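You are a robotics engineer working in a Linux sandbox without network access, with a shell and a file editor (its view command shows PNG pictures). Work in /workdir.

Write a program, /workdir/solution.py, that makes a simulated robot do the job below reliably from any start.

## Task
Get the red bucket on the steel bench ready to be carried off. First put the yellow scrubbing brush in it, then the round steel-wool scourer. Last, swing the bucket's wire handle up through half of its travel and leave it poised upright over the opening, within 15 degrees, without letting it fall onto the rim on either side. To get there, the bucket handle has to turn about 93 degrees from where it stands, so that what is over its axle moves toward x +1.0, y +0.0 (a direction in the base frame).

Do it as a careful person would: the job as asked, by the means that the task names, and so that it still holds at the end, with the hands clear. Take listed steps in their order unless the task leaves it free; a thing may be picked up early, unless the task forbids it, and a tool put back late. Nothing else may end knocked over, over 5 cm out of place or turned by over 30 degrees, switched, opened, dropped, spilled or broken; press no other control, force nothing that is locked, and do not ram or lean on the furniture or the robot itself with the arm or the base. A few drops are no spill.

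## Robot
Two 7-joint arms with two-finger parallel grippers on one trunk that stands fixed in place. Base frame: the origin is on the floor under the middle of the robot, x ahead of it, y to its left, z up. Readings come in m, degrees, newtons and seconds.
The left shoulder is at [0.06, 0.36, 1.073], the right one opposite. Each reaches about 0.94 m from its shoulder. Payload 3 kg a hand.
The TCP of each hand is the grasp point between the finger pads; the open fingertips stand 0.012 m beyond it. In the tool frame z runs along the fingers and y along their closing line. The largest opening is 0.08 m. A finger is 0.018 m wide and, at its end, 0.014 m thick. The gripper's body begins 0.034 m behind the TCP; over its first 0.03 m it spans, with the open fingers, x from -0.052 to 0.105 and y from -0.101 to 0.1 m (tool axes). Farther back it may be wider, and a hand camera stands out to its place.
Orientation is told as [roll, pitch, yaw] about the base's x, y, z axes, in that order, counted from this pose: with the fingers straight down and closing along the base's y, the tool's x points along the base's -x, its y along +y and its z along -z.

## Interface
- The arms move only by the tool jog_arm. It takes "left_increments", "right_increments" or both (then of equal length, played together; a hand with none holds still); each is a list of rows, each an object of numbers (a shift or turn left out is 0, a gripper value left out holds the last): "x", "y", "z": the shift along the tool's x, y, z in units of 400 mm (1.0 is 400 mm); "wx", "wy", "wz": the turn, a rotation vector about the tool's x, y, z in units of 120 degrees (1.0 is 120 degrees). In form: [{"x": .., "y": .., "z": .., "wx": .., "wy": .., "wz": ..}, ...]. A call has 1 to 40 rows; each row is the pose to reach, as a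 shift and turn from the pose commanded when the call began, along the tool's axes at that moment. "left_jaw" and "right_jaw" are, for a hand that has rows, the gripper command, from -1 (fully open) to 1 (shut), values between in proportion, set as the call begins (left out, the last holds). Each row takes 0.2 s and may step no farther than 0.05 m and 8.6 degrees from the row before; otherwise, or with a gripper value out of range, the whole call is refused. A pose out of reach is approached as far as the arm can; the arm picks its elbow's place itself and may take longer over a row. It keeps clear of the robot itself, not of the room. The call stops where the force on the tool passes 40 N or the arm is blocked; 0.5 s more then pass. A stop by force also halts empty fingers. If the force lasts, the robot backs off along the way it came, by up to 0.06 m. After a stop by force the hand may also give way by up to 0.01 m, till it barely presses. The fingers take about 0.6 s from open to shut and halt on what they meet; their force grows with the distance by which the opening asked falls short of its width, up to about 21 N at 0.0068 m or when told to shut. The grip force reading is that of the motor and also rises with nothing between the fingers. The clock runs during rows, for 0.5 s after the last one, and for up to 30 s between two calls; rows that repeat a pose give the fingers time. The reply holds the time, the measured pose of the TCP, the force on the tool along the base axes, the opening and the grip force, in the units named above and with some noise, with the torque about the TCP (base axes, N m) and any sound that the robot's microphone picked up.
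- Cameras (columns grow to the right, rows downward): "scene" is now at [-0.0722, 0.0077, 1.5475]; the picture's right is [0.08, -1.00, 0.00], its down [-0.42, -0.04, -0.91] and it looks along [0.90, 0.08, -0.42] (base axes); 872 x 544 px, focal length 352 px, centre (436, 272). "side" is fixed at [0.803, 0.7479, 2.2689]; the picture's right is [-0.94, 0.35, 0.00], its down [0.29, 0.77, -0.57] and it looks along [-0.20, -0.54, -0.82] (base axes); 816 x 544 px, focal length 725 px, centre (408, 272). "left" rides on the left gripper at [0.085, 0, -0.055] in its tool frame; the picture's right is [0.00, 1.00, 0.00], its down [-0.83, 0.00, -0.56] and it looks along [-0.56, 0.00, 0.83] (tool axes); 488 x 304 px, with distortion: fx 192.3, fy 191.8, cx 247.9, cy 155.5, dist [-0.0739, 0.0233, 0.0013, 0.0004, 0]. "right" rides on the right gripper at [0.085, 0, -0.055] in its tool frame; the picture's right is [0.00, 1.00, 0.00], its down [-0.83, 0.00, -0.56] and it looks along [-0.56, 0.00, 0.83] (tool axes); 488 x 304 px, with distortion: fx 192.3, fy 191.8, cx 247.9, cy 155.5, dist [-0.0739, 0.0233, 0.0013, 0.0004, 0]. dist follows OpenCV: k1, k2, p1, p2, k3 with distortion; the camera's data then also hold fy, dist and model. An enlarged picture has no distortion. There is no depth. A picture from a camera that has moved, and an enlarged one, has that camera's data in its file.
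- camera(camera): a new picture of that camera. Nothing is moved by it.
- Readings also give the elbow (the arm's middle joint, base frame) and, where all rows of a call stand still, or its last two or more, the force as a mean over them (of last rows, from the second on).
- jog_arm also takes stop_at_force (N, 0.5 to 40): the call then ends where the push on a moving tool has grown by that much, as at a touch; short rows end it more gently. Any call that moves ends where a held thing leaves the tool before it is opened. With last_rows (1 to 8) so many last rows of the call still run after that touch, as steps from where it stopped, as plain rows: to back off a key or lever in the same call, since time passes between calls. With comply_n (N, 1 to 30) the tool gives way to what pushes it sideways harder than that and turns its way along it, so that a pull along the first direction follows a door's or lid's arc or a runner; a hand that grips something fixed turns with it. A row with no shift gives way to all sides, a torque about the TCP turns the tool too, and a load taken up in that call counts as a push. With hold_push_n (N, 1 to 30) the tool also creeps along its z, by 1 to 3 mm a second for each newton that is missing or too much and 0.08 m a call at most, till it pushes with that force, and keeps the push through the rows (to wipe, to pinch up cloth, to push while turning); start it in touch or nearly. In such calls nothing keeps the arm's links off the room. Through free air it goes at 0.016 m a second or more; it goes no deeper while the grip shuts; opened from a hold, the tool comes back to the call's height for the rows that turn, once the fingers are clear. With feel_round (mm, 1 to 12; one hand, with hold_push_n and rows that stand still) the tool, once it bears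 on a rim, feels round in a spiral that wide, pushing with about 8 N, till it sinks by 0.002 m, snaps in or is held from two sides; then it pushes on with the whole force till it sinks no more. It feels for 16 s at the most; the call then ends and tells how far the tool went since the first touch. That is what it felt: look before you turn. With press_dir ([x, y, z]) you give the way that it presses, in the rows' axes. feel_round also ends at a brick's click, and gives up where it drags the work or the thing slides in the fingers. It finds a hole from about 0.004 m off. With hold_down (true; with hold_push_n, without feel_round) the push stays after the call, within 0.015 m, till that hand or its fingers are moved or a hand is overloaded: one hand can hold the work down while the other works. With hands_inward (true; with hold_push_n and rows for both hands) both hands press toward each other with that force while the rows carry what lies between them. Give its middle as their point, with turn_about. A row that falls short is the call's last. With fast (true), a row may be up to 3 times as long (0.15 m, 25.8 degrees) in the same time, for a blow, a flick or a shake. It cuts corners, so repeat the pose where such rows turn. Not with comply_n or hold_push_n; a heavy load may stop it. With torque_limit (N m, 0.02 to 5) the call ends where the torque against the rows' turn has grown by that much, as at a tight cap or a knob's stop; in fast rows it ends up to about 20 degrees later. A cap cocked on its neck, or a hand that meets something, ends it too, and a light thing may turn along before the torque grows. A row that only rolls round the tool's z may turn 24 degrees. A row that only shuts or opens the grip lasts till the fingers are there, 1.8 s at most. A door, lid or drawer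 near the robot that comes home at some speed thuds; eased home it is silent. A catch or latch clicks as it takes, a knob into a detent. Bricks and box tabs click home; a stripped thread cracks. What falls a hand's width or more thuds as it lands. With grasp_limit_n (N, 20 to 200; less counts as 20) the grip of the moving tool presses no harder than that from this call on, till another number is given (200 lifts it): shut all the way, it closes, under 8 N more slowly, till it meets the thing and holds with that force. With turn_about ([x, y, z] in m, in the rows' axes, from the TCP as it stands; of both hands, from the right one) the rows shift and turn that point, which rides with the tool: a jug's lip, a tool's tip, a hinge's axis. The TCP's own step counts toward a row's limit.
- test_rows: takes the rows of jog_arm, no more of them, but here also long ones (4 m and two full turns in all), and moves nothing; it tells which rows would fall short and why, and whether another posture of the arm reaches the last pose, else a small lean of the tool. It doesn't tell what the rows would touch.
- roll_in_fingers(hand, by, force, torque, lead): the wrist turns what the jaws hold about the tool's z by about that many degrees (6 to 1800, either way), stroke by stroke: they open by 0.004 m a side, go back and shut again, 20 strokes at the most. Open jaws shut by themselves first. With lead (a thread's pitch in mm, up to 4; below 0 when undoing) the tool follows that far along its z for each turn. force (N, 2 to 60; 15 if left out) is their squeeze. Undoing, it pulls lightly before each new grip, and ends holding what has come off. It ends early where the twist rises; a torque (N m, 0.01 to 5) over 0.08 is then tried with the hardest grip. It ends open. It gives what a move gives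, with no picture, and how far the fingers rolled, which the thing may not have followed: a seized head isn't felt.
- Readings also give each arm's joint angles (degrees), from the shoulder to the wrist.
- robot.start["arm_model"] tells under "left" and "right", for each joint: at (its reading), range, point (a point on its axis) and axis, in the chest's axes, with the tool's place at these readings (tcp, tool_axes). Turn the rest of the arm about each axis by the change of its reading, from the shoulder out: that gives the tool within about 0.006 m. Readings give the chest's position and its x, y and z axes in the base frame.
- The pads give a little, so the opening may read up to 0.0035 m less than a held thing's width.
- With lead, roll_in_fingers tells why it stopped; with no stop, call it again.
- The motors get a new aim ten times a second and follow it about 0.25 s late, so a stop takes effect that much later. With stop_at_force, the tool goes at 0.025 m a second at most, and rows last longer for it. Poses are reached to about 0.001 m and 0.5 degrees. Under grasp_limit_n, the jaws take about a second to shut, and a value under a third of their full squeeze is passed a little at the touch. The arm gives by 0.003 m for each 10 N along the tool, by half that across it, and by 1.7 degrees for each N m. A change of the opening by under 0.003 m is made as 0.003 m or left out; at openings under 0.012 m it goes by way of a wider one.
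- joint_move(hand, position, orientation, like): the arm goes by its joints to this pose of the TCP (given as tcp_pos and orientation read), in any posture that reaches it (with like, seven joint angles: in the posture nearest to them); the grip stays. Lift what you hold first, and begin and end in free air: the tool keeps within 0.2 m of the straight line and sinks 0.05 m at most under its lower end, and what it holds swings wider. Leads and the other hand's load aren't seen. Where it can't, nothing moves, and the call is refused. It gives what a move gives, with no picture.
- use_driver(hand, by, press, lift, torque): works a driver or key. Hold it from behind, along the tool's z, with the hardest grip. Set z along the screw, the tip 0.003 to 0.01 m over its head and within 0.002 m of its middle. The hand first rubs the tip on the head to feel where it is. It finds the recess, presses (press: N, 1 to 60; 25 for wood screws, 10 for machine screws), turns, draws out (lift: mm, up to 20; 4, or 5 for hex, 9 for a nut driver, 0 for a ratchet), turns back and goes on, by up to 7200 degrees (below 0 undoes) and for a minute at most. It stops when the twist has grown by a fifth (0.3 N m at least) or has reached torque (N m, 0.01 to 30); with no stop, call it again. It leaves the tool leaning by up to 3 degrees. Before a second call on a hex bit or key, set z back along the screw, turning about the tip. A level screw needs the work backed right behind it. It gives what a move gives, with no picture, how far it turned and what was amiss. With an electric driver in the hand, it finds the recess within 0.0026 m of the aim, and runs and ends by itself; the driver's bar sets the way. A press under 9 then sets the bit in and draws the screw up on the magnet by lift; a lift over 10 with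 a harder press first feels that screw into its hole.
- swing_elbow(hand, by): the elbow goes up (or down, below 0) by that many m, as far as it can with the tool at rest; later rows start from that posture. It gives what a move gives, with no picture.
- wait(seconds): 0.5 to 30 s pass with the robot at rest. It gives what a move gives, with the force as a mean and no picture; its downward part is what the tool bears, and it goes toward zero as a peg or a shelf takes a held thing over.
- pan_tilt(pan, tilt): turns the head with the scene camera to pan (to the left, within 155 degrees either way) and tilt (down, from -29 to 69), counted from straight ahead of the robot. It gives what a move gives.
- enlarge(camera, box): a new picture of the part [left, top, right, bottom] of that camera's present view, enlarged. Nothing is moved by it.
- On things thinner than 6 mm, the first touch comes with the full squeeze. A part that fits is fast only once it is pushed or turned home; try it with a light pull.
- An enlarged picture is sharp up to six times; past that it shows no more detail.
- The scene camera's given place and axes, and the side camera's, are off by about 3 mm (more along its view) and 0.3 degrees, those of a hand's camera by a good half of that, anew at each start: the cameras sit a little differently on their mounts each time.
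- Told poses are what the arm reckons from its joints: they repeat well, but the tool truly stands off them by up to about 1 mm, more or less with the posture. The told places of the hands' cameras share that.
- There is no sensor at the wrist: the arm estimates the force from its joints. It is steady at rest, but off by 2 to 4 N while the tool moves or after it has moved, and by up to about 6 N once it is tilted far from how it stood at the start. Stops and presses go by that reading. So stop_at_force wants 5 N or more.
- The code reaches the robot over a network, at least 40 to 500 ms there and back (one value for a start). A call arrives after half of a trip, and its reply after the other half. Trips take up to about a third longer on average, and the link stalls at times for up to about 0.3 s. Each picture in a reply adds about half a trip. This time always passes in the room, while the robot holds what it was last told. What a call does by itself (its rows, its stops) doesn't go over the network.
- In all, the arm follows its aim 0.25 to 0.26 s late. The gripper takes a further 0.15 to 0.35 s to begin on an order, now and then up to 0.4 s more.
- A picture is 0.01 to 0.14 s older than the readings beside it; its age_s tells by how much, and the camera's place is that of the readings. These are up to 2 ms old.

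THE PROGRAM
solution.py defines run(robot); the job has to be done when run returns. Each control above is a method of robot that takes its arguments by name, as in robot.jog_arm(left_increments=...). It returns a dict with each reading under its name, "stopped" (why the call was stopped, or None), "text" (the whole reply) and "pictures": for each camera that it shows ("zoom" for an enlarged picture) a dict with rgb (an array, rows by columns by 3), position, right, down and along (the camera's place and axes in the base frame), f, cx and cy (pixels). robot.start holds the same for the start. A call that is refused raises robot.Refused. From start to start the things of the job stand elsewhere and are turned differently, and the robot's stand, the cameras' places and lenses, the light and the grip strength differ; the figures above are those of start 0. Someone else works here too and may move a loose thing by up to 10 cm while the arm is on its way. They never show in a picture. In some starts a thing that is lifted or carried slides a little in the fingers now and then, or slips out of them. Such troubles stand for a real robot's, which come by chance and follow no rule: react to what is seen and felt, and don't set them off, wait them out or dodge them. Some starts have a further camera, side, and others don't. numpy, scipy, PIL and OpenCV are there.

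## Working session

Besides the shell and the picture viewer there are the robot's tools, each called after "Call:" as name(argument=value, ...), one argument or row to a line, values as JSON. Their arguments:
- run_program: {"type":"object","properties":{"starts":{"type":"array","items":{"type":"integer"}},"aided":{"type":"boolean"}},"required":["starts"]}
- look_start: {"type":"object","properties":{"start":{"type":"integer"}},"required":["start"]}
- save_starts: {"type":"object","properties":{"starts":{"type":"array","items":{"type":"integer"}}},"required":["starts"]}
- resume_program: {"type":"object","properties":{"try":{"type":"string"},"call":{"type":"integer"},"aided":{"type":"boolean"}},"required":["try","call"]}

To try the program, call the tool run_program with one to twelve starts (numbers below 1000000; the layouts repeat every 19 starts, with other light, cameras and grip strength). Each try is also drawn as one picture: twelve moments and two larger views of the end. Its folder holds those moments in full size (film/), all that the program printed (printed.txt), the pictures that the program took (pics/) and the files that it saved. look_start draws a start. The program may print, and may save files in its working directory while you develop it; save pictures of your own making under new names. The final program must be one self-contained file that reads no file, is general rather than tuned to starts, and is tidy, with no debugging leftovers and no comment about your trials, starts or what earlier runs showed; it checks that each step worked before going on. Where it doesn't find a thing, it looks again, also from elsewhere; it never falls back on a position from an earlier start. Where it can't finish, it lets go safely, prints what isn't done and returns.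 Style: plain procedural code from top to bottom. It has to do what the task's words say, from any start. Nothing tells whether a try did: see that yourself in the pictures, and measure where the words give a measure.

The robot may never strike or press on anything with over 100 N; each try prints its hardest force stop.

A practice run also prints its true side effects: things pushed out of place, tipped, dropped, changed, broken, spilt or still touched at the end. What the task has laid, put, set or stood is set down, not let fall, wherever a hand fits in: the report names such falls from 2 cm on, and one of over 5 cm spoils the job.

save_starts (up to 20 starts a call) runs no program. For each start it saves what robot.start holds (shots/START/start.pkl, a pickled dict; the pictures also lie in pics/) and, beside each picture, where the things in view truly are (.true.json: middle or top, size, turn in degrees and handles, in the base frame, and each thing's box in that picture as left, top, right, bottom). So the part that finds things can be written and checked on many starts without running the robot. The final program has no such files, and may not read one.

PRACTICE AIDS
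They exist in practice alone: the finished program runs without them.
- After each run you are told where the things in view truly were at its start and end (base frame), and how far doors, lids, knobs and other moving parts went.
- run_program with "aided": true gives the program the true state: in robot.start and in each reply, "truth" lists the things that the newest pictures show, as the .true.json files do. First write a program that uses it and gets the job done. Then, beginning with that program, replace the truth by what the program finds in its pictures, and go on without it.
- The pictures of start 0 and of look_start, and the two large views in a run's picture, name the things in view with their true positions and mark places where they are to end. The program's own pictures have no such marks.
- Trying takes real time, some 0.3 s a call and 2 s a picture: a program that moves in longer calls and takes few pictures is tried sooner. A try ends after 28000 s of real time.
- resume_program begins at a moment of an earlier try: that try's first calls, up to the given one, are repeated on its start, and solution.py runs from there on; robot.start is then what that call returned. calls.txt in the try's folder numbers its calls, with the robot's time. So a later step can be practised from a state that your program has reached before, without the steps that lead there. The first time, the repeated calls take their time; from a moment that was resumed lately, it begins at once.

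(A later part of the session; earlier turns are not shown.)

View /workdir/viz/a.png

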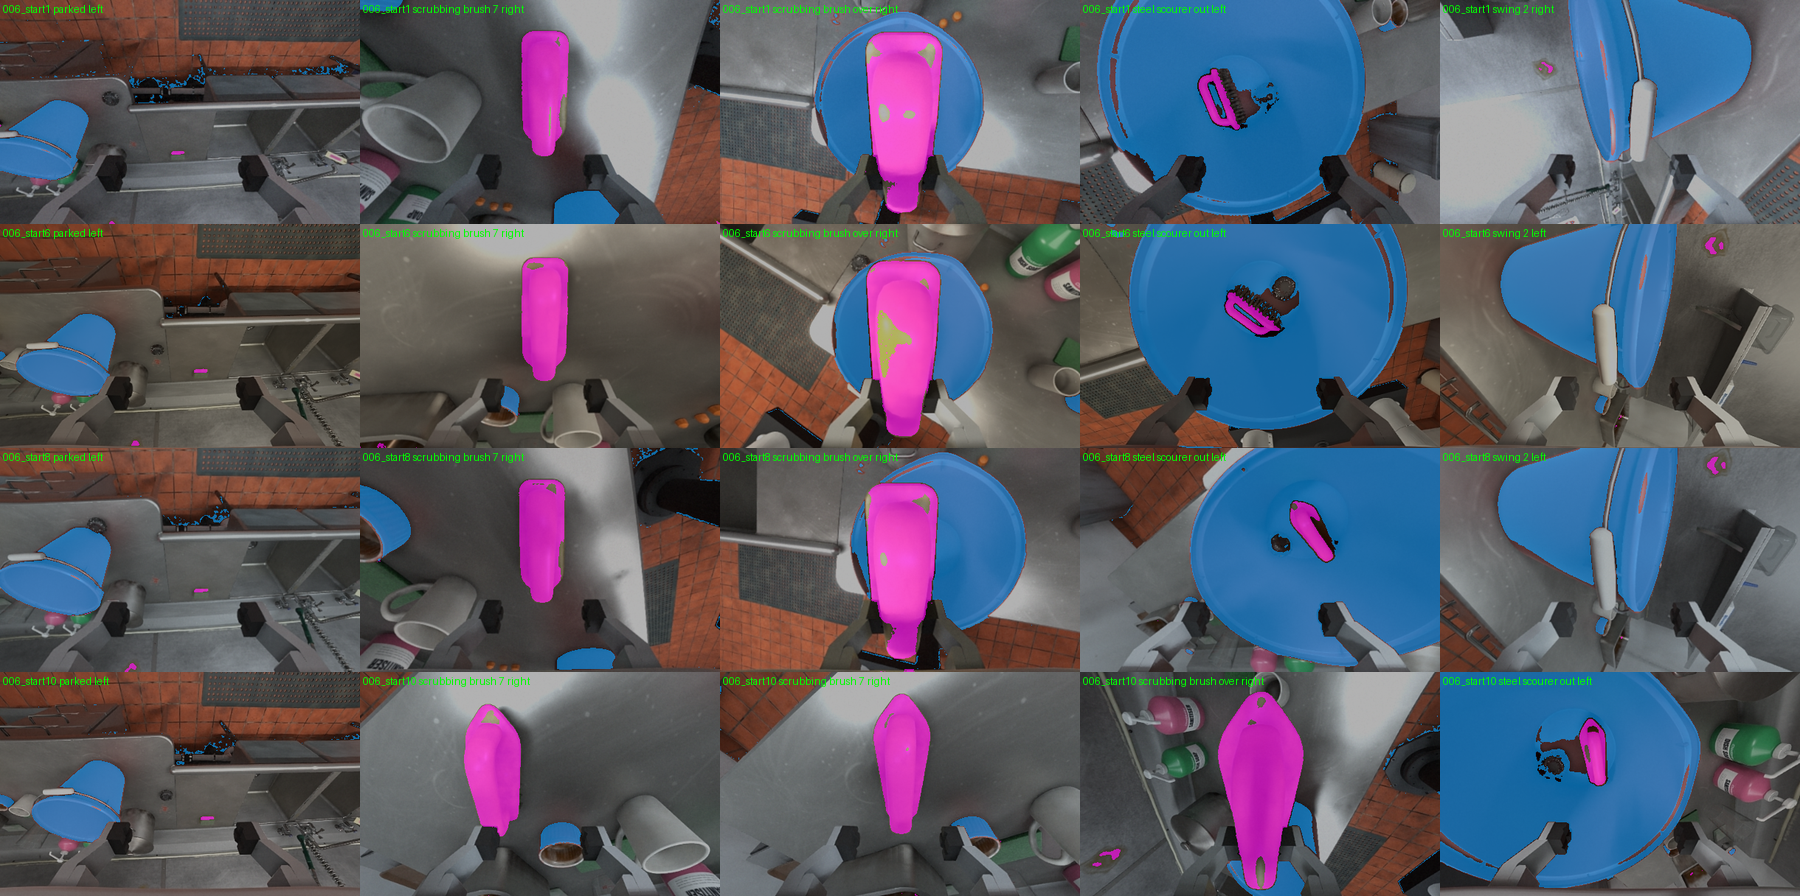

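```bash
cd /workdir; ls; ls dev; cat dev/p1_head.py
```

```text
dev
pics
runs
shots
solution.py
start0
viz
a1.py
base.py
e1.py
e2.py
e3.py
kin.py
lib.py
mont.py
p1_head.py
p2_plan.py
p3_move.py
p4_see.py
sheet.py
t_dbg.py
t_plan.py
tools.py
"""Put the brush and then the scourer into the bucket, and stand the bucket's handle upright."""
import warnings

import cv2
import numpy as np
from scipy.ndimage import map_coordinates
from scipy.optimize import least_squares
from scipy.spatial.transform import Rotation as Rot

# Sizes of the things, in metres. Heights count from the bench top.
RIM_HEIGHT = 0.265
RIM_RADIUS = 0.138
FLOOR_HEIGHT = 0.004
PIVOT_HEIGHT = 0.245
BAIL_RADIUS = 0.146
BAIL_AT_REST = np.radians(93)
GRIP_RADIUS = 0.0105
BRUSH_GRASP_HEIGHT = 0.075
SCOURER_RADIUS = 0.036
SCOURER_HEIGHT = 0.035
CLUTTER_HEIGHT = 0.1

JAW_SPAN = 0.08
SWING_OPENING = 0.07
STANDOFF = 0.06
FINGER_BALLS = 6
TRAVEL_HEIGHT = 0.27
PARKED = np.radians([-20.0, -25, 0, 105, 0, 90, -20])
NO_LOAD = np.zeros((0, 4))
UP = np.array([0.0, 0.0, 1.0])
FINGERS_DOWN = np.diag([-1.0, 1.0, -1.0])


# ---------------------------------------------------------------- geometry

def unit(v):
    v = np.asarray(v, float)
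    return v / np.linalg.norm(v, axis=-1, keepdims=True)


def level(angle):
    """The level unit vector that points at this angle from x."""
    return np.stack([np.cos(angle), np.sin(angle), 0 * angle], -1)


def turn(axis, angle):
    """Rotation matrices about one unit axis, by an angle or an array of angles."""
    x, y, z = axis
    cross = np.array([[0, -z, y], [z, 0, -x], [-y, x, 0]])
    angle = np.asarray(angle, float)[..., None, None]
    return np.eye(3) + np.sin(angle) * cross + (1 - np.cos(angle)) * (cross @ cross)


def attitude(heading, ahead, aside, yaw=0.0):
    """Tool axes: fingers down and turned by yaw, then leaning ahead and aside of the heading.

    With no yaw, the fingers close squarely on a level bar that lies along the heading.
    """
    return (turn(UP, heading) @ turn((1, 0, 0), aside) @ turn((0, -1, 0), ahead)
            @ turn(UP, yaw) @ FINGERS_DOWN)


def ball_line(a, b, radius_a, radius_b, count):
    """Balls (x, y, z, radius) along a line."""
    return np.c_[np.linspace(a, b, count), np.linspace(radius_a, radius_b, count)]


def placed(balls, position, axes):
    return np.c_[balls[:, :3] @ axes.T + position, balls[:, 3]]


# ---------------------------------------------------------------- the arms

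def hand_balls(opening):
    """The gripper, its camera and its fingers as balls in the tool frame; the pads come last."""
    balls = [[x * (1.0 if abs(y) > 0.06 else 1.6), y, z, 0.011] for x in (-0.011, 0.011)
             for y in np.linspace(-0.092, 0.092, 11) for z in (-0.045, -0.063, -0.081, -0.099)]
    balls += [[0, y, -0.122, 0.024] for y in np.linspace(-0.085, 0.085, 8)]
    balls += [[0, y, -0.145, 0.024] for y in (-0.08, -0.055, 0.055, 0.08)]
    balls += [[0.084, 0, -0.055, 0.024], [0.06, 0, -0.075, 0.012], [0.04, 0, -0.09, 0.012]]
    balls += [[-0.041, y, z, 0.013] for y in (-0.01, 0.01) for z in (-0.055, -0.075)]
    for out, z, radius in ((0.014, -0.022, 0.012), (0.009, -0.008, 0.01), (0.007, 0.004, 0.008)):
        balls += [[0, side * (opening / 2 + out), z, radius] for side in (-1, 1)]
    return np.array(balls)


def arm_of(start, hand):
    """Joint axes and link balls of one arm in the base frame, at the model's own posture."""
    model = start["arm_model"][hand]
    chest, axes = np.array(start["chest position"]), np.array(start["chest axes"])
    point, axis = np.array(model["point"]) @ axes + chest, unit(np.array(model["axis"]) @ axes)
    tcp = np.array(model["tcp"]) @ axes + chest
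    tool = Rot.from_matrix((np.array(model["tool_axes"]) @ axes).T).as_matrix()
    side = 1.0 if hand == "right" else -1.0
    elbow, wrist = point[3], point[4]
    fore, inner, back = side * axis[4], side * axis[5], -tool[:, 2]
    links = [
        (2, ball_line(point[0], point[2], 0.085, 0.07, 6)),
        (3, ball_line(elbow - 0.045 * axis[3], elbow + 0.045 * axis[3], 0.07, 0.07, 3)),
        (3, ball_line(wrist - 0.39 * fore, wrist - 0.22 * fore, 0.064, 0.059, 7)),
        (4, ball_line(wrist - 0.2 * fore + 0.01 * inner, wrist + 0.065 * inner, 0.056, 0.05, 10)),
        (4, ball_line(wrist - 0.16 * fore + 0.06 * inner, wrist + 0.085 * inner, 0.04, 0.05, 8)),
        (5, ball_line(wrist - 0.008 * inner, wrist + 0.04 * inner, 0.051, 0.052, 4)),
        (5, ball_line(wrist, tcp + 0.207 * back, 0.05, 0.048, 5)),
        (5, ball_line(tcp + 0.14 * back, tcp + 0.25 * back, 0.046, 0.05, 6)),
    ]
    return {"hand": hand, "side": side, "at": np.radians(model["at"]), "limits": np.radians(model["range"]),
            "point": point, "axis": axis, "tcp": tcp, "tool": tool, "links": links}


def chain(arm, q):
    """For each joint and posture, the turn and shift of its link from the model's own posture."""
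    axes, shift = np.eye(3)[None], np.zeros(3)
    turns, shifts = [], []
    for j in range(7):
        own = turn(arm["axis"][j], q[:, j] - arm["at"][j])
        shift = shift + (axes @ (arm["point"][j] - own @ arm["point"][j])[..., None])[..., 0]
        axes = axes @ own
        turns.append(axes)
        shifts.append(shift)
    return np.array(turns), np.array(shifts)


def tool_pose(arm, q):
    turns, shifts = chain(arm, q)
    return turns[6] @ arm["tcp"] + shifts[6], turns[6] @ arm["tool"]


def arm_balls(arm, q, tool_balls):
    """Centres (posture, ball, xyz) and radii of the whole arm; the tool's balls come last."""
    turns, shifts = chain(arm, q)
    parts = arm["links"] + [(6, placed(tool_balls, arm["tcp"], arm["tool"]))]
    centres = [balls[:, :3] @ turns[j].transpose(0, 2, 1) + shifts[j][:, None] for j, balls in parts]
    return np.concatenate(centres, 1), np.concatenate([balls[:, 3] for _, balls in parts])


def solve(arm, positions, axes, q, steps, swivel=None):
    """The postures that least motion leads to from q, and how far they miss their poses.

    swivel, if given, is how far the elbow's axis is to be tipped out of the level.
    """
    for step in range(steps + 1):
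        turns, shifts = chain(arm, q)
        tcp, tool = turns[6] @ arm["tcp"] + shifts[6], turns[6] @ arm["tool"]
        miss = np.c_[positions - tcp, 0.3 * Rot.from_matrix(axes @ tool.transpose(0, 2, 1)).as_rotvec()]
        if step == steps:
            return q, np.linalg.norm(miss, axis=1)
        spins = np.einsum("jnab,jb->nja", turns, arm["axis"])
        points = np.einsum("jnab,jb->nja", turns, arm["point"]) + shifts.transpose(1, 0, 2)
        effect = np.concatenate([np.cross(spins, tcp[:, None] - points), 0.3 * spins], 2)
        if swivel is not None:
            tipping = np.cross(spins, spins[:, 3:4])[:, :, 2:] * (np.arange(7) < 3)[:, None]
            effect = np.concatenate([effect, 0.2 * arm["side"] * tipping], 2)
            miss = np.c_[miss, 0.2 * (swivel - arm["side"] * spins[:, 3, 2])]
        square = effect.transpose(0, 2, 1) @ effect + 2e-5 * np.eye(effect.shape[2])
        change = (effect @ np.linalg.solve(square, miss[..., None]))[..., 0]
        q = q + change * np.minimum(1, 0.5 / (np.abs(change).max(1, keepdims=True) + 1e-9))
        q[:, 3] = np.maximum(q[:, 3], np.radians(31))


def postures_for(arm, positions, axes, swivel):
    """Elbow-up postures for these poses."""
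    reach = positions - arm["point"][0]
    q = np.tile(np.radians([0.0, 30, 0, 85, 0, 70, 0]), (len(positions), 1))
    q[:, 0] = arm["side"] * np.arctan2(reach[:, 1], reach[:, 0])
    rest = tool_pose(arm, q)[1].transpose(0, 2, 1) @ axes
    q[:, 6] = arm["side"] * np.arctan2(rest[:, 1, 0] - rest[:, 0, 1], rest[:, 0, 0] + rest[:, 1, 1])
    q = solve(arm, positions, axes, q, 9, swivel)[0]
    middle = arm["limits"].mean(1)
    return (q - middle + np.pi) % (2 * np.pi) - np.pi + middle
```

```bash
cd /workdir; cat dev/p2_plan.py
```

```text
# ---------------------------------------------------------------- planning

def bail_direction(bucket, angle):
    """From the pivot toward the grip; the angle counts from upright toward the handle's resting side."""
    angle = np.asarray(angle, float)[..., None]
    return np.sin(angle) * level(bucket["facing"]) + np.cos(angle) * UP


def grip_point(bucket, angle):
    return bucket["foot"] + PIVOT_HEIGHT * UP + BAIL_RADIUS * bail_direction(bucket, angle)


def gaps(centres, radii, bucket, with_bail):
    """The distance of each ball from the bench top, and from the bucket."""
    offset = centres - bucket["foot"]
    out, z = np.hypot(offset[..., 0], offset[..., 1]), offset[..., 2]
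    wall_z = np.clip(z, 0, RIM_HEIGHT - 0.007)
    wall = np.hypot(out - 0.102 - 0.108 * wall_z, z - wall_z) - 0.002
    lip = np.hypot(out - RIM_RADIUS + 0.005, z - RIM_HEIGHT + 0.006) - 0.007
    nearest = np.minimum(wall, lip)
    if with_bail:
        offset = offset - PIVOT_HEIGHT * UP
        across = offset @ bail_direction(bucket, bucket["bail"] + np.pi / 2)
        within = np.sqrt(np.maximum((offset ** 2).sum(-1) - across ** 2, 0))
        nearest = np.minimum(nearest, np.hypot(within - BAIL_RADIUS, across) - GRIP_RADIUS)
    return z - radii, nearest - radii


def faults(arm, q, tool_balls, bucket, margin, with_bail=True):
    """By how much each posture comes too near the bucket, the bench or a joint's end.

    The fingers, which have to go close to things, get less margin than the rest.
    """
    centres, radii = arm_balls(arm, q, tool_balls)
    bench, pail = gaps(centres, radii, bucket, with_bail)
    links = len(radii) - len(tool_balls)
    margins = np.full(len(radii), margin)
    margins[-FINGER_BALLS:] = 0.004
    room = np.minimum(q - arm["limits"][:, 0], arm["limits"][:, 1] - q).min(1)
    return (np.maximum(margins - pail, 0).max(1)
            + np.maximum(0.7 * margins - bench, 0).max(1)
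            + np.maximum(0.8 * CLUTTER_HEIGHT - bench[:, :links].min(1), 0)
            + 0.05 * np.maximum(np.radians(6) - room, 0)
            + 0.05 * np.maximum(np.radians(40) - q[:, 3], 0))


def follow(arm, positions, axes, q, order):
    """Postures along tracks (track, pose, ...) walked in this order from q, and the worst misses."""
    postures, worst = np.zeros(positions.shape[:2] + (7,)), 0
    for k in order:
        q, miss = solve(arm, positions[:, k], axes[:, k], q, 2)
        postures[:, k], worst = q, np.maximum(worst, miss)
    return postures, np.maximum(worst - 0.001, 0)


def search(price, low, high):
    """The values between low and high with the lowest price, by sampling and narrowing in."""
    random = np.random.default_rng(0)
    low, high = np.array(low, float), np.array(high, float)
    values = random.uniform(low, high, (1200, len(low)))
    prices = price(values)
    for spread in np.geomspace(0.2, 0.006, 26):
        keep = np.argsort(prices)[:20]
        varied = np.repeat(values[keep], 8, 0)
        varied += (random.random(varied.shape) < 0.4) * random.normal(0, spread, varied.shape) * (high - low)
        varied = np.clip(varied, low, high)
        values, prices = np.vstack([values[keep], varied]), np.r_[prices[keep], price(varied)]
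    return values[[np.argmin(prices)]]


def best_track(arm, shape, low, high, tool_balls, bucket, margin, with_bail=True):
    """The cheapest clear track of a family.

    shape(values) gives the positions, axes and price of one track for each row of values.
    The elbow's swivel is searched along with them.
    """
    def judge(values):
        positions, axes, price = shape(values[:, :-1])
        count, length = positions.shape[:2]
        q = postures_for(arm, positions[:, -1], axes[:, -1], values[:, -1])
        q, miss = follow(arm, positions, axes, q, range(length - 1, -1, -1))
        fault = faults(arm, q.reshape(-1, 7), tool_balls, bucket, margin, with_bail).reshape(count, length)
        fault = fault.max(1) + miss + 0.2 * fault.mean(1)
        wrist_twist = np.abs(q[:, -1, 6]) + np.abs(q[:, -1, 4])
        return price + 0.02 * values[:, -1] ** 2 + 0.002 * wrist_twist + 20 * fault, fault, positions, axes, q

    best = search(lambda values: judge(values)[0], list(low) + [-0.6], list(high) + [0.6])
    track = dict(zip(("price", "fault", "positions", "axes", "q"), (x[0] for x in judge(best))))
    return dict(track, arm=arm)


def heading_to(arm, point):
    return np.arctan2(*(point - arm["point"][0])[1::-1])


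def hang_of(balls, axes):
    """How far the lowest of these tool balls hangs below the TCP, for each attitude."""
    return (balls[:, 3] - axes[..., 2, :] @ balls[:, :3].T).max(-1)


def plan_grasp(arm, grasp, bucket, blocked):
    """A track from above the bucket's height down to a grasp; its last three poses run straight.

    Attitudes in which the hand was blocked before are avoided.
    """
    heading = heading_to(arm, grasp["point"])
    tool_balls = hand_balls(grasp["opening"])
    upper = np.r_[np.linspace(1, 0, 7), 0, 0]
    straight = np.r_[np.ones(7), 0.5, 0]

    def shape(values):
        yaw, ahead, aside, slant, slide, top_along, top_across, top_ahead, top_aside = values.T[..., None]
        if grasp["bar"] is not None:
            yaw = grasp["bar"] + np.pi * (yaw < 0)
        final = attitude(yaw, ahead, aside)[:, 0]
        lean = attitude(heading, top_ahead * upper, top_aside * upper) @ attitude(heading, 0, 0).T
        axes = lean @ final[:, None]
        point = grasp["point"] + slide * level(yaw[:, 0])
        near = point + STANDOFF * unit((1 - slant) * UP - slant * final[:, :, 2])
        load, sizes = (grasp["balls"][:, :3] - point[:, None]) @ final, grasp["balls"][:, 3]
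        load_hang = (sizes - (load @ axes[:, 0, 2, :, None])[..., 0]).max(1)
        top = point + top_along * level(heading) + top_across * level(heading + np.pi / 2)
        top[:, 2] = bucket["foot"][2] + RIM_HEIGHT + 0.03 + np.maximum(hang_of(tool_balls, axes[:, 0]), load_hang)
        positions = (point[:, None] + straight[:, None] * (near - point)[:, None]
                     + upper[:, None] * (top - near)[:, None])
        price = (0.1 * ahead ** 2 + 0.25 * aside ** 2 + 0.003 * (1 - slant) + 5 * np.abs(slide)
                 + 0.02 * (top_ahead ** 2 + top_aside ** 2) + 0.5 * (top_along ** 2 + top_across ** 2))[:, 0]
        body_height = point[:, 2] - bucket["foot"][2] - hang_of(tool_balls[:-FINGER_BALLS], final)
        price += 0.5 * np.maximum(CLUTTER_HEIGHT - body_height, 0)
        for other in blocked:
            price += 0.3 * np.maximum(0.9 - Rot.from_matrix(other.T @ final).magnitude(), 0)
        carried = load[:, None] @ axes.transpose(0, 1, 3, 2) + positions[:, :, None]
        load_gap = gaps(carried, sizes, bucket, True)[1].min(2)
        return positions, axes, price + 10 * np.maximum(0.015 - load_gap[:, :-3], 0).max(1)

    low = [-np.pi, -0.8, -0.55, 0, -0.007, -0.22, -0.15, -0.3, -0.4]
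    high = [np.pi, 0.8, 0.55, 1, 0.007, 0.05, 0.15, 0.6, 0.4]
    return best_track(arm, shape, low, high, tool_balls, bucket, 0.013)


def plan_lowering(arm, load, bucket, ridge):
    """A track from over the rim to as deep in the bucket as the arm and its load have room.

    ridge holds points of what already lies there that the load should not come to balance on.
    """
    heading = heading_to(arm, bucket["foot"])
    tool_balls = np.vstack([load, hand_balls(0.06)])
    part = np.linspace(0, 1, 10)

    def shape(values):
        along, across, height, ahead, aside, yaw, top_along, top_across, top_ahead, bend = values.T[..., None]
        eased = part + bend * part * (1 - part)
        axes = attitude(heading, top_ahead + (ahead - top_ahead) * eased, aside, yaw)
        top = RIM_HEIGHT + 0.03 + hang_of(tool_balls, axes[:, :1])
        positions = (bucket["foot"] + (top + (height - top) * part)[..., None] * UP
                     + (top_along + (along - top_along) * part)[..., None] * level(heading)
                     + (top_across + (across - top_across) * part)[..., None] * level(heading + np.pi / 2))
        ends = load[:, :3] @ axes[:, -1].transpose(0, 2, 1) + positions[:, -1:] - bucket["foot"]
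        outside = np.maximum(np.hypot(ends[..., 0], ends[..., 1]) + load[:, 3] - 0.1, 0).max(1)
        price = ends[..., 2].mean(1) + 2 * outside + 0.02 * (ahead ** 2 + aside ** 2 + top_ahead ** 2)[:, 0]
        if len(ridge):
            beside = np.linalg.norm((ends.mean(1) + bucket["foot"])[:, None, :2] - ridge[:, :2], axis=2).min(1)
            price += 3 * np.maximum(0.035 - beside, 0)
        return positions, axes, price

    low = [-0.08, -0.06, 0.03, -0.3, -0.45, -np.pi, -0.14, -0.05, -0.1, -0.8]
    high = [0.06, 0.06, 0.3, 0.8, 0.45, np.pi, 0.03, 0.05, 1.1, 0.8]
    return best_track(arm, shape, low, high, tool_balls, bucket, 0.012)


def plan_swing(arm, bucket):
    """A track that brings a finger under the grip and carries the grip up to upright on its pad.

    Its first three poses come up to the grip, its last two draw the fingers off it.
    """
    part = np.r_[0, 0, np.linspace(0, 1, 13), 1, 1]
    angle = bucket["bail"] * (1 - part)
    back = np.r_[0.11, 0.05, np.interp(np.abs(angle[2:-2]), np.radians([45, 65]), [0, 0.003]), 0.002, 0.05]
    slack = SWING_OPENING / 2 - GRIP_RADIUS - np.r_[0.006, 0.006, 0.006, np.zeros(12), 0.015, 0.025]
    travel = bail_direction(bucket, angle - np.sign(bucket["bail"]) * np.pi / 2)

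    def shape(values):
        flip, first, last, first_skew, last_skew = values.T[..., None]
        side = np.where(flip < 0, -1, 1)
        off_radial = first + (last - first) * part ** 2
        skew = first_skew + (last_skew - first_skew) * part
        axes = attitude(bucket["facing"] + side * np.pi / 2, skew, side * (angle + off_radial))
        lifting = axes[..., 1] * np.sign((axes[..., 1] * travel).sum(-1, keepdims=True))
        positions = grip_point(bucket, angle) - back[:, None] * axes[..., 2] + slack[:, None] * lifting
        price = 0.2 * (first + 0.45) ** 2 + 0.05 * last ** 2 + 0.1 * first_skew ** 2 + 0.03 * last_skew ** 2
        return positions, axes, price[:, 0]

    low, high = [-1, -0.7, 0.0, -0.3, -0.45], [1, 0.8, 0.85, 0.3, 0.45]
    return best_track(arm, shape, low, high, hand_balls(SWING_OPENING), bucket, 0.012, with_bail=False)
```

```bash
cd /workdir; cat dev/p3_move.py; cat dev/p4_see.py; cat dev/a1.py; cat dev/lib.py
```

```text
# ---------------------------------------------------------------- moving

def pose_of(job, hand):
    angles = job["reading"][hand + "_orientation"]
    return np.array(job["reading"][hand + "_tcp_pos"]), Rot.from_euler("xyz", angles, True).as_matrix() @ FINGERS_DOWN


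def posture_of(job, hand):
    return np.radians(job["reading"][hand + "_joint angles"])


def opening_of(job, hand):
    return job["reading"][hand + "_width"]


def set_jaws(job, hand, opening, rows=3):
    jaw = float(np.clip(1 - 2 * opening / JAW_SPAN, -1, 1))
    job["reading"] = job["robot"].jog_arm(**{hand + "_increments": [{}] * rows, hand + "_jaw": jaw})


def glide(job, hand, positions, axes, step=0.025, guard=None):
    """Move the tool through these poses. Tells whether it got to the last one."""
    poses = []
    here, facing = pose_of(job, hand)
    for position, attitude_there in zip(positions, axes):
        spin = Rot.from_matrix(facing.T @ attitude_there).as_rotvec()
        count = int(max(np.linalg.norm(position - here), 0.2 * np.linalg.norm(spin)) / step) + 1
        for part in np.arange(1, count + 1) / count:
            poses.append((here + part * (position - here), facing @ Rot.from_rotvec(part * spin).as_matrix()))
        here, facing = position, attitude_there
    options = {"stop_at_force": guard} if guard else {}
    for first in range(0, len(poses), 40):
        here, facing = pose_of(job, hand)
        rows = []
        for position, attitude_there in poses[first:first + 40]:
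            shift = (position - here) @ facing / 0.4
            spin = Rot.from_matrix(facing.T @ attitude_there).as_rotvec(degrees=True) / 120
            rows.append(dict(zip(("x", "y", "z", "wx", "wy", "wz"), np.r_[shift, spin].tolist())))
        job["reading"] = job["robot"].jog_arm(**{hand + "_increments": rows}, **options)
        trace(job, hand, "glide", positions[-1])
        if job["reading"]["stopped"]:
            return False
    return np.linalg.norm(pose_of(job, hand)[0] - positions[-1]) < 0.008


def hop(job, arm, q):
    """One move by the joints. Tells whether the arm got there."""
    position, axes = (x[0] for x in tool_pose(arm, q[None]))
    with warnings.catch_warnings():
        warnings.simplefilter("ignore")
        angles = Rot.from_matrix(axes @ FINGERS_DOWN).as_euler("xyz", degrees=True)
    try:
        job["reading"] = job["robot"].joint_move(hand=arm["hand"], position=position.tolist(),
                                                 orientation=angles.tolist(), like=np.degrees(q).tolist())
    except job["robot"].Refused as refusal:
        print("refused", refusal)
        return False
    trace(job, arm["hand"], "hop", position, q)
    return not job["reading"]["stopped"]


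def travel(job, arm, goal, load=NO_LOAD):
    """Go to a posture through free air, by way of a higher one where the direct way is too low."""
    start, bucket = posture_of(job, arm["hand"]), job["bucket"]
    tool_balls = np.vstack([load, hand_balls(JAW_SPAN)])
    part = np.linspace(0, 1, 12)[:, None]

    def price(bends):
        via = ((start + goal) / 2 + bends)[:, None]
        q = np.concatenate([start + part * (via - start), via + part * (goal - via)], 1)
        centres, radii = arm_balls(arm, q.reshape(-1, 7), tool_balls)
        bench, pail = (gap.reshape(q.shape[:2] + (-1,)) for gap in gaps(centres, radii, bucket, True))
        lowest, nearest = bench[..., -len(tool_balls):].min(2), pail.min(2)
        too_low = np.minimum(lowest[:, [0, -1]].min(1) - 0.01, TRAVEL_HEIGHT) - lowest.min(1)
        too_near = np.minimum(nearest[:, [0, -1]].min(1) - 0.002, 0.03) - nearest.min(1)
        beyond = np.maximum(arm["limits"][:, 0] + 0.05 - via, via - arm["limits"][:, 1] + 0.05).max((1, 2))
        return np.linalg.norm(bends, axis=1) + 100 * np.maximum([too_low, too_near, beyond], 0).sum(0)

    bend = np.zeros((1, 7))
    if price(bend)[0] > 0:
        bend = search(price, [-0.5] * 7, [0.5] * 7)
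    via = (start + goal) / 2 + bend[0]
    if bend.any() or np.abs(goal - start).max() > 1.5:
        return hop(job, arm, via) and hop(job, arm, goal)
    return hop(job, arm, goal)


def park(job, hand):
    return travel(job, job["arms"][hand], PARKED)


# ---------------------------------------------------------------- pictures

def prepared(picture):
    """The picture with its camera's matrices and its colours freed of the camera's cast."""
    rgb = cv2.GaussianBlur(picture["rgb"].astype(np.float32), (0, 0), 0.7) + 1
    pixels = rgb[::3, ::3].reshape(-1, 3)
    grey = pixels[(pixels.min(1) > 0.8 * pixels.max(1)) & (pixels.max(1) > 60) & (pixels.max(1) < 235)]
    if len(grey) > 0.1 * len(pixels):
        rgb = rgb / np.median(grey / grey.mean(1, keepdims=True), 0)
    lens = np.array([[picture["f"], 0, picture["cx"] - 0.5],
                     [0, picture.get("fy") or picture["f"], picture["cy"] - 0.5], [0, 0, 1]])
    dist = picture.get("dist")
    return {"rgb": rgb, "position": np.array(picture["position"], float), "lens": lens,
            "dist": np.zeros(5) if dist is None else np.array(dist, float),
            "axes": np.array([picture["right"], picture["down"], picture["along"]], float)}


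def pixels_of(view, points):
    """Where points show in the picture; those far out of view are put outside it."""
    local = (points - view["position"]) @ view["axes"].T
    x, y = (local[..., k] / np.maximum(local[..., 2], 1e-3) for k in (0, 1))
    k1, k2, p1, p2, k3 = view["dist"]
    square = np.minimum(x * x + y * y, 4.0)
    radial = 1 + square * (k1 + square * (k2 + square * k3))
    x, y = (x * radial + 2 * p1 * x * y + p2 * (square + 2 * x * x),
            y * radial + p1 * (square + 2 * y * y) + 2 * p2 * x * y)
    return np.clip(np.stack([x, y], -1) * np.diag(view["lens"])[:2] + view["lens"][:2, 2], -5000, 5000)


def rays_of(view, pixels):
    flat = cv2.undistortPoints(np.array(pixels, float).reshape(-1, 1, 2), view["lens"], view["dist"])[:, 0]
    return unit(np.c_[flat, np.ones(len(flat))] @ view["axes"])


def at_height(view, pixel, height):
    """The point of this height that a pixel shows."""
    ray = rays_of(view, [pixel])[0]
    return view["position"] + ray * (height - view["position"][2]) / min(ray[2], -0.05)


def values_at(view, image, points):
    """An image's values where these points show; nan outside the picture."""
    column, row = np.moveaxis(pixels_of(view, points), -1, 0)
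    return map_coordinates(image, [row, column], order=1, cval=np.nan)


def red_mask(view):
    red, green, blue = np.moveaxis(view["rgb"], -1, 0)
    return ((green + blue < 1.15 * red) & (np.abs(green - blue) < 0.17 * (red - np.minimum(green, blue)) + 2)
            & (red > 25))


def yellow_mask(view):
    red, green, blue = np.moveaxis(view["rgb"], -1, 0)
    return (green - blue > 0.24 * green + 3) & (green - blue > 0.5 * (red - blue)) & (green < 1.06 * red)


def blobs_of(mask, least):
    """The mask's larger patches, the largest first."""
    mask = cv2.morphologyEx(mask.astype(np.uint8), cv2.MORPH_OPEN, np.ones((3, 3), np.uint8))
    joined = cv2.dilate(mask, np.ones((5, 5), np.uint8))
    count, labels = cv2.connectedComponents(joined)
    areas = np.bincount(labels[mask > 0], minlength=count)
    return [(labels == k) & (mask > 0) for k in np.argsort(-areas)[:6] if areas[k] >= least]


def outline_of(view, blob, gap=0):
    """Rays along a patch's edge, away from the picture's border; gaps of that many pixels are shut."""
    blob = blob.astype(np.uint8)
    if gap:
        blob = cv2.morphologyEx(blob, cv2.MORPH_CLOSE, cv2.getStructuringElement(cv2.MORPH_ELLIPSE, (gap, gap)))
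    doubled = cv2.resize(blob, None, fx=2, fy=2, interpolation=cv2.INTER_NEAREST)
    edges = cv2.findContours(doubled, cv2.RETR_EXTERNAL if gap else cv2.RETR_LIST, cv2.CHAIN_APPROX_NONE)[0]
    pixels = np.vstack(edges)[:, 0] / 2 - 0.25
    pixels = pixels[((pixels > 2) & (pixels < np.array(blob.shape[::-1]) - 3)).all(1)]
    return rays_of(view, pixels[::len(pixels) // 200 + 1]) if len(pixels) > 20 else np.zeros((0, 3))


def outline_misses(view, rays, parts):
    """By how far each ray passes outside (+) or through (-) a body made of convex parts."""
    misses = []
    for points in parts:
        offset = points - view["position"]
        along = unit(offset.mean(0))
        across = unit(np.cross(along, (0.3, 0.9, 0.1)))
        flat = offset @ np.c_[across, np.cross(along, across)] / np.maximum(offset @ along, 1e-3)[:, None]
        corners = offset[cv2.convexHull(flat.astype(np.float32), returnPoints=False)[:, 0]]
        normals = unit(np.cross(corners, np.roll(corners, -1, 0)) + 1e-15)
        normals *= -np.sign(normals @ along)[:, None]
        misses.append((rays @ normals.T * np.linalg.norm(corners, axis=1)).max(1))
    return np.min(misses, 0)


def drawn(view, parts):
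    """The pixels that a body made of convex parts covers."""
    mask = np.zeros(view["rgb"].shape[:2], np.uint8)
    for points in parts:
        cv2.fillConvexPoly(mask, cv2.convexHull(np.rint(pixels_of(view, points)).astype(np.int32)), 1)
    return mask > 0


def ring(radius, height, count=48):
    return radius * level(np.arange(count) * 2 * np.pi / count) + height * UP


import pickle
LOG = []
def trace(job, hand, what, p, q=None):
    r = job['reading']
    print('%6.1f' % r['time_s'], hand, what, 'err', np.round(np.array(r[hand + '_tcp_pos']) - p, 4), 'F', r[hand + '_ft_force'], 'w', r[hand + '_width'],
          '' if q is None else np.round(np.array(r[hand + '_joint angles']) - np.degrees(q)), r['stopped'] or '', [l for l in r['text'].split('\n') if l.startswith('heard')] or '')
BRUSH = np.vstack([ball_line((-0.07,y,z),(0.07,y,z),0.013,0.013,6) for y in(-0.019,0.019) for z in (0.013,0.03)]+[ball_line((-0.05,0,0.075),(0.05,0,0.075),0.011,0.011,4)])
SC = np.array([[0.019*np.cos(a),0.019*np.sin(a),0.0175,0.0175] for a in np.arange(6)*np.pi/3])
def peek(job, cam, tag):
    r = job['robot'].camera(camera=cam)
    T = {t['name']: t for t in r['truth']}
    job['T'].update(T)
    LOG.append((tag, cam, r['pictures'][cam], dict(job['T']), {k: v for k, v in job['reading'].items() if k not in ('pictures', 'truth')}))
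    b = job['T']['bucket']
    job['bucket'] = dict(foot=np.array(b['centre'][:2] + [0.855]), facing=np.radians(b['yaw'] - 90), bail=np.radians(job['T']['bucket handle']['now']))
def grasp_of(job, name):
    t = job['T'][name]; f = np.array(t['centre'][:2] + [0.855]); y = np.radians(t['yaw'])
    if name == 'steel scourer':
        return dict(point=f + 0.022 * UP, bar=None, opening=0.08, balls=placed(SC, f, np.eye(3)))
    return dict(point=f + 0.075 * UP - 0.004 * level(y), bar=y, opening=0.06, balls=placed(BRUSH, f, turn(UP, y)))
def run(robot):
    import io, contextlib
    try:
        with open('out.txt', 'w') as f, contextlib.redirect_stdout(f):
            main(robot)
    finally:
        pickle.dump(LOG, open('log.pkl', 'wb'))
def main(robot):
    job = dict(robot=robot, reading=robot.start, arms={h: arm_of(robot.start, h) for h in ('left', 'right')}, T={})
    peek(job, 'scene', 'start')
    for h in ('left', 'right'):
        park(job, h); peek(job, h, 'parked')
    peek(job, 'scene', 'parked')
    for name, hand in (('scrubbing brush', 'right'), ('steel scourer', 'left')):
        arm = job['arms'][hand]
        for attempt in range(3):
            g = grasp_of(job, name)
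            t = plan_grasp(arm, g, job['bucket'], []); print(name, t['price'], t['fault'])
            set_jaws(job, hand, g['opening'], 1)
            travel(job, arm, t['q'][0]); peek(job, hand, name + ' gate')
            ok = True
            for a, b in ((1, 7), (7, 9)):
                if np.linalg.norm(grasp_of(job, name)['point'] - g['point']) > 0.004:
                    ok = False; print('moved', g['point'], grasp_of(job, name)['point'], job['bucket']); break
                ok = glide(job, hand, t['positions'][a:b], t['axes'][a:b], guard=8); peek(job, hand, name + ' %d' % b)
                if not ok: break
            if ok and np.linalg.norm(grasp_of(job, name)['point'] - g['point']) < 0.006:
                set_jaws(job, hand, 0, 6); print('width', opening_of(job, hand), job['reading'][hand + '_finger_force'])
                load = placed(g['balls'] - np.r_[t['positions'][-1], 0], 0, t['axes'][-1].T)
                ok = glide(job, hand, t['positions'][-2::-1], t['axes'][-2::-1]); peek(job, hand, name + ' lifted')
                if ok and opening_of(job, hand) > 0.01:
                    br = job['T']['scrubbing brush']; ridge = np.array(br['centre']) + np.linspace(-0.06, 0.05, 12)[:, None] * level(np.radians(br['yaw'])) if hand == 'left' else []
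                    t = plan_lowering(arm, load, job['bucket'], ridge); print('lower', t['price'], t['fault'])
                    ok = travel(job, arm, t['q'][0], load); peek(job, hand, name + ' over'); peek(job, 'scene', name + ' over')
                    if opening_of(job, hand) > 0.01:
                        glide(job, hand, t['positions'][1:], t['axes'][1:], guard=7); peek(job, hand, name + ' in')
                        print(name, job['T'][name]['centre'], job['T'][name]['tilt'], job['bucket']['foot'])
                        set_jaws(job, hand, 0.06 if hand == 'right' else 0.08, 6); trace(job, hand, 'let go', t['positions'][-1])
                        k = np.argmin(np.linalg.norm(t['positions'] - pose_of(job, hand)[0], axis=1))
                        glide(job, hand, t['positions'][k::-1], t['axes'][k::-1]); peek(job, hand, name + ' out')
                        print(name, job['T'][name]['centre'], job['T'][name]['tilt'], job['bucket']['foot'])
                        break
                print('LOST'); park(job, hand); peek(job, 'scene', 'lost'); peek(job, hand, 'lost'); print(job['T'][name])
            else:
                k = np.argmin(np.linalg.norm(t['positions'] - pose_of(job, hand)[0], axis=1))
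                glide(job, hand, t['positions'][k::-1], t['axes'][k::-1]); peek(job, hand, name + ' back')
        park(job, hand)
    peek(job, 'scene', 'before swing')
    t = min((plan_swing(a, job['bucket']) for a in job['arms'].values()), key=lambda t: t['price']); print('swing', t['price'], t['fault'])
    arm = t['arm']; hand = arm['hand']
    set_jaws(job, hand, SWING_OPENING, 1)
    travel(job, arm, t['q'][0]); peek(job, hand, 'swing gate')
    for a, b in ((1, 2), (2, 3), (3, 15), (15, 17)):
        glide(job, hand, t['positions'][a:b], t['axes'][a:b], step=0.01); peek(job, hand, 'swing %d' % b); print(job['bucket']['foot'], np.degrees(job['bucket']['bail']))
    park(job, hand); peek(job, 'scene', 'end'); print(np.degrees(job['bucket']['bail']))
import sys,pickle,json,time,glob,re
from PIL import Image, ImageDraw
for f in ('p1_head','p2_plan','p3_move','p4_see','p5_find'):
    try: src=open(f'/workdir/dev/{f}.py').read()
    except FileNotFoundError: continue
    exec(compile(src,f,'exec'))
np.set_printoptions(precision=4,suppress=True,linewidth=200)
def logs(pat,dirs=None):
    for d in dirs or sorted(glob.glob('/workdir/runs/*/log.pkl')):
        d=d.replace('/log.pkl','')
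        for e in pickle.load(open(d+'/log.pkl','rb')):
            if re.search(pat,e[0]+' '+e[1]): yield (d.split('/')[-1]+' '+e[0]+' '+e[1],e[2],e[3],e[4])
def shots(cams=('scene',)):
    for d in sorted(glob.glob('/workdir/shots/*'),key=lambda d:int(d.split('/')[-1])):
        s=pickle.load(open(d+'/start.pkl','rb')); T={}
        for f in glob.glob(d+'/pics/*.true.json'): T.update({t['name']:t for t in json.load(open(f))['things']})
        for c in cams: yield (d.split('/')[-1]+' '+c,s['pictures'][c],T,s)
def sheet(items,out,cols=5,w=380):
    h=int(w*0.624); W=Image.new('RGB',(cols*w,h*((len(items)+cols-1)//cols)))
    for k,(n,a) in enumerate(items):
        im=Image.fromarray(np.clip(a,0,255).astype(np.uint8)).resize((w,h),Image.LANCZOS); ImageDraw.Draw(im).text((3,3),n,fill=(0,255,0)); W.paste(im,((k%cols)*w,(k//cols)*h))
    W.save(out)
def edge(im,mask,col):
    cs,_=cv2.findContours(mask.astype(np.uint8),cv2.RETR_LIST,cv2.CHAIN_APPROX_NONE); cv2.drawContours(im,cs,-1,col,1)
```

```bash
cd /workdir; ls runs runs/006_start1 runs/006_start1/pics | head -100; cat shots/0/pics/000_scene.true.json | head -150; cat shots/0/pics/000_scene.json
```

```text
runs:
002_start0
003_start0
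004_start0
005_start0
006_start1
006_start10
006_start3
006_start6
006_start7
006_start8

runs/006_start1:
calls.txt
film
film.png
log.pkl
out.txt
pics
printed.txt
solution.py

runs/006_start1/pics:
000_left.json
000_left.png
000_right.json
000_right.png
000_scene.json
000_scene.png
000_side.json
000_side.png
001_scene.json
001_scene.png
003_left.json
003_left.png
005_right.json
005_right.png
007_scene.json
007_scene.png
011_right.json
011_right.png
014_right.json
014_right.png
016_right.json
016_right.png
020_right.json
020_right.png
024_right.json
024_right.png
025_scene.json
025_scene.png
028_right.json
028_right.png
032_right.json
032_right.png
038_left.json
038_left.png
042_left.json
042_left.png
044_left.json
044_left.png
048_left.json
048_left.png
052_left.json
052_left.png
053_scene.json
053_scene.png
056_left.json
056_left.png
060_left.json
060_left.png
063_scene.json
063_scene.png
068_right.json
068_right.png
070_right.json
070_right.png
073_right.json
073_right.png
075_right.json
075_right.png
078_right.json
078_right.png
080_scene.json
080_scene.png
{"time_s": 0.0, "things": [{"name": "scrubbing brush", "centre": [0.69, -0.424, 0.897], "size": [0.163, 0.063, 0.084], "yaw": -126.0, "tilt": 0, "foot_top_z": [0.855, 0.939], "handles": [[0.695, -0.417, 0.93]], "box": [588, 356, 656, 404]}, {"name": "bucket", "centre": [0.705, 0.099, 0.987], "size": [0.28, 0.276, 0.265], "yaw": -90.0, "tilt": 0, "foot_top_z": [0.855, 1.12], "box": [369, 270, 482, 402]}, {"name": "steel scourer", "centre": [0.591, 0.31, 0.872], "size": [0.074, 0.074, 0.035], "yaw": -58.0, "tilt": 0, "foot_top_z": [0.855, 0.89], "box": [326, 383, 356, 409]}, {"name": "bucket handle", "centre": [0.572, 0.099, 1.093], "handles": [[0.559, 0.099, 1.092]], "moves": "turns", "axis": [0.0, -1.0, 0.0], "pivot":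 [0.705, 0.099, 1.1], "now": 93.0, "shut_open": [93.0, -93.0], "box": [367, 298, 484, 341]}]}{"position": [-0.0722, 0.0077, 1.5475], "right": [0.0829, -0.9966, 0.0], "down": [-0.4221, -0.0351, -0.9059], "along": [0.9028, 0.0751, -0.4235], "f": 352.0, "cx": 436.0, "cy": 272.0, "age_s": 0.088}
```

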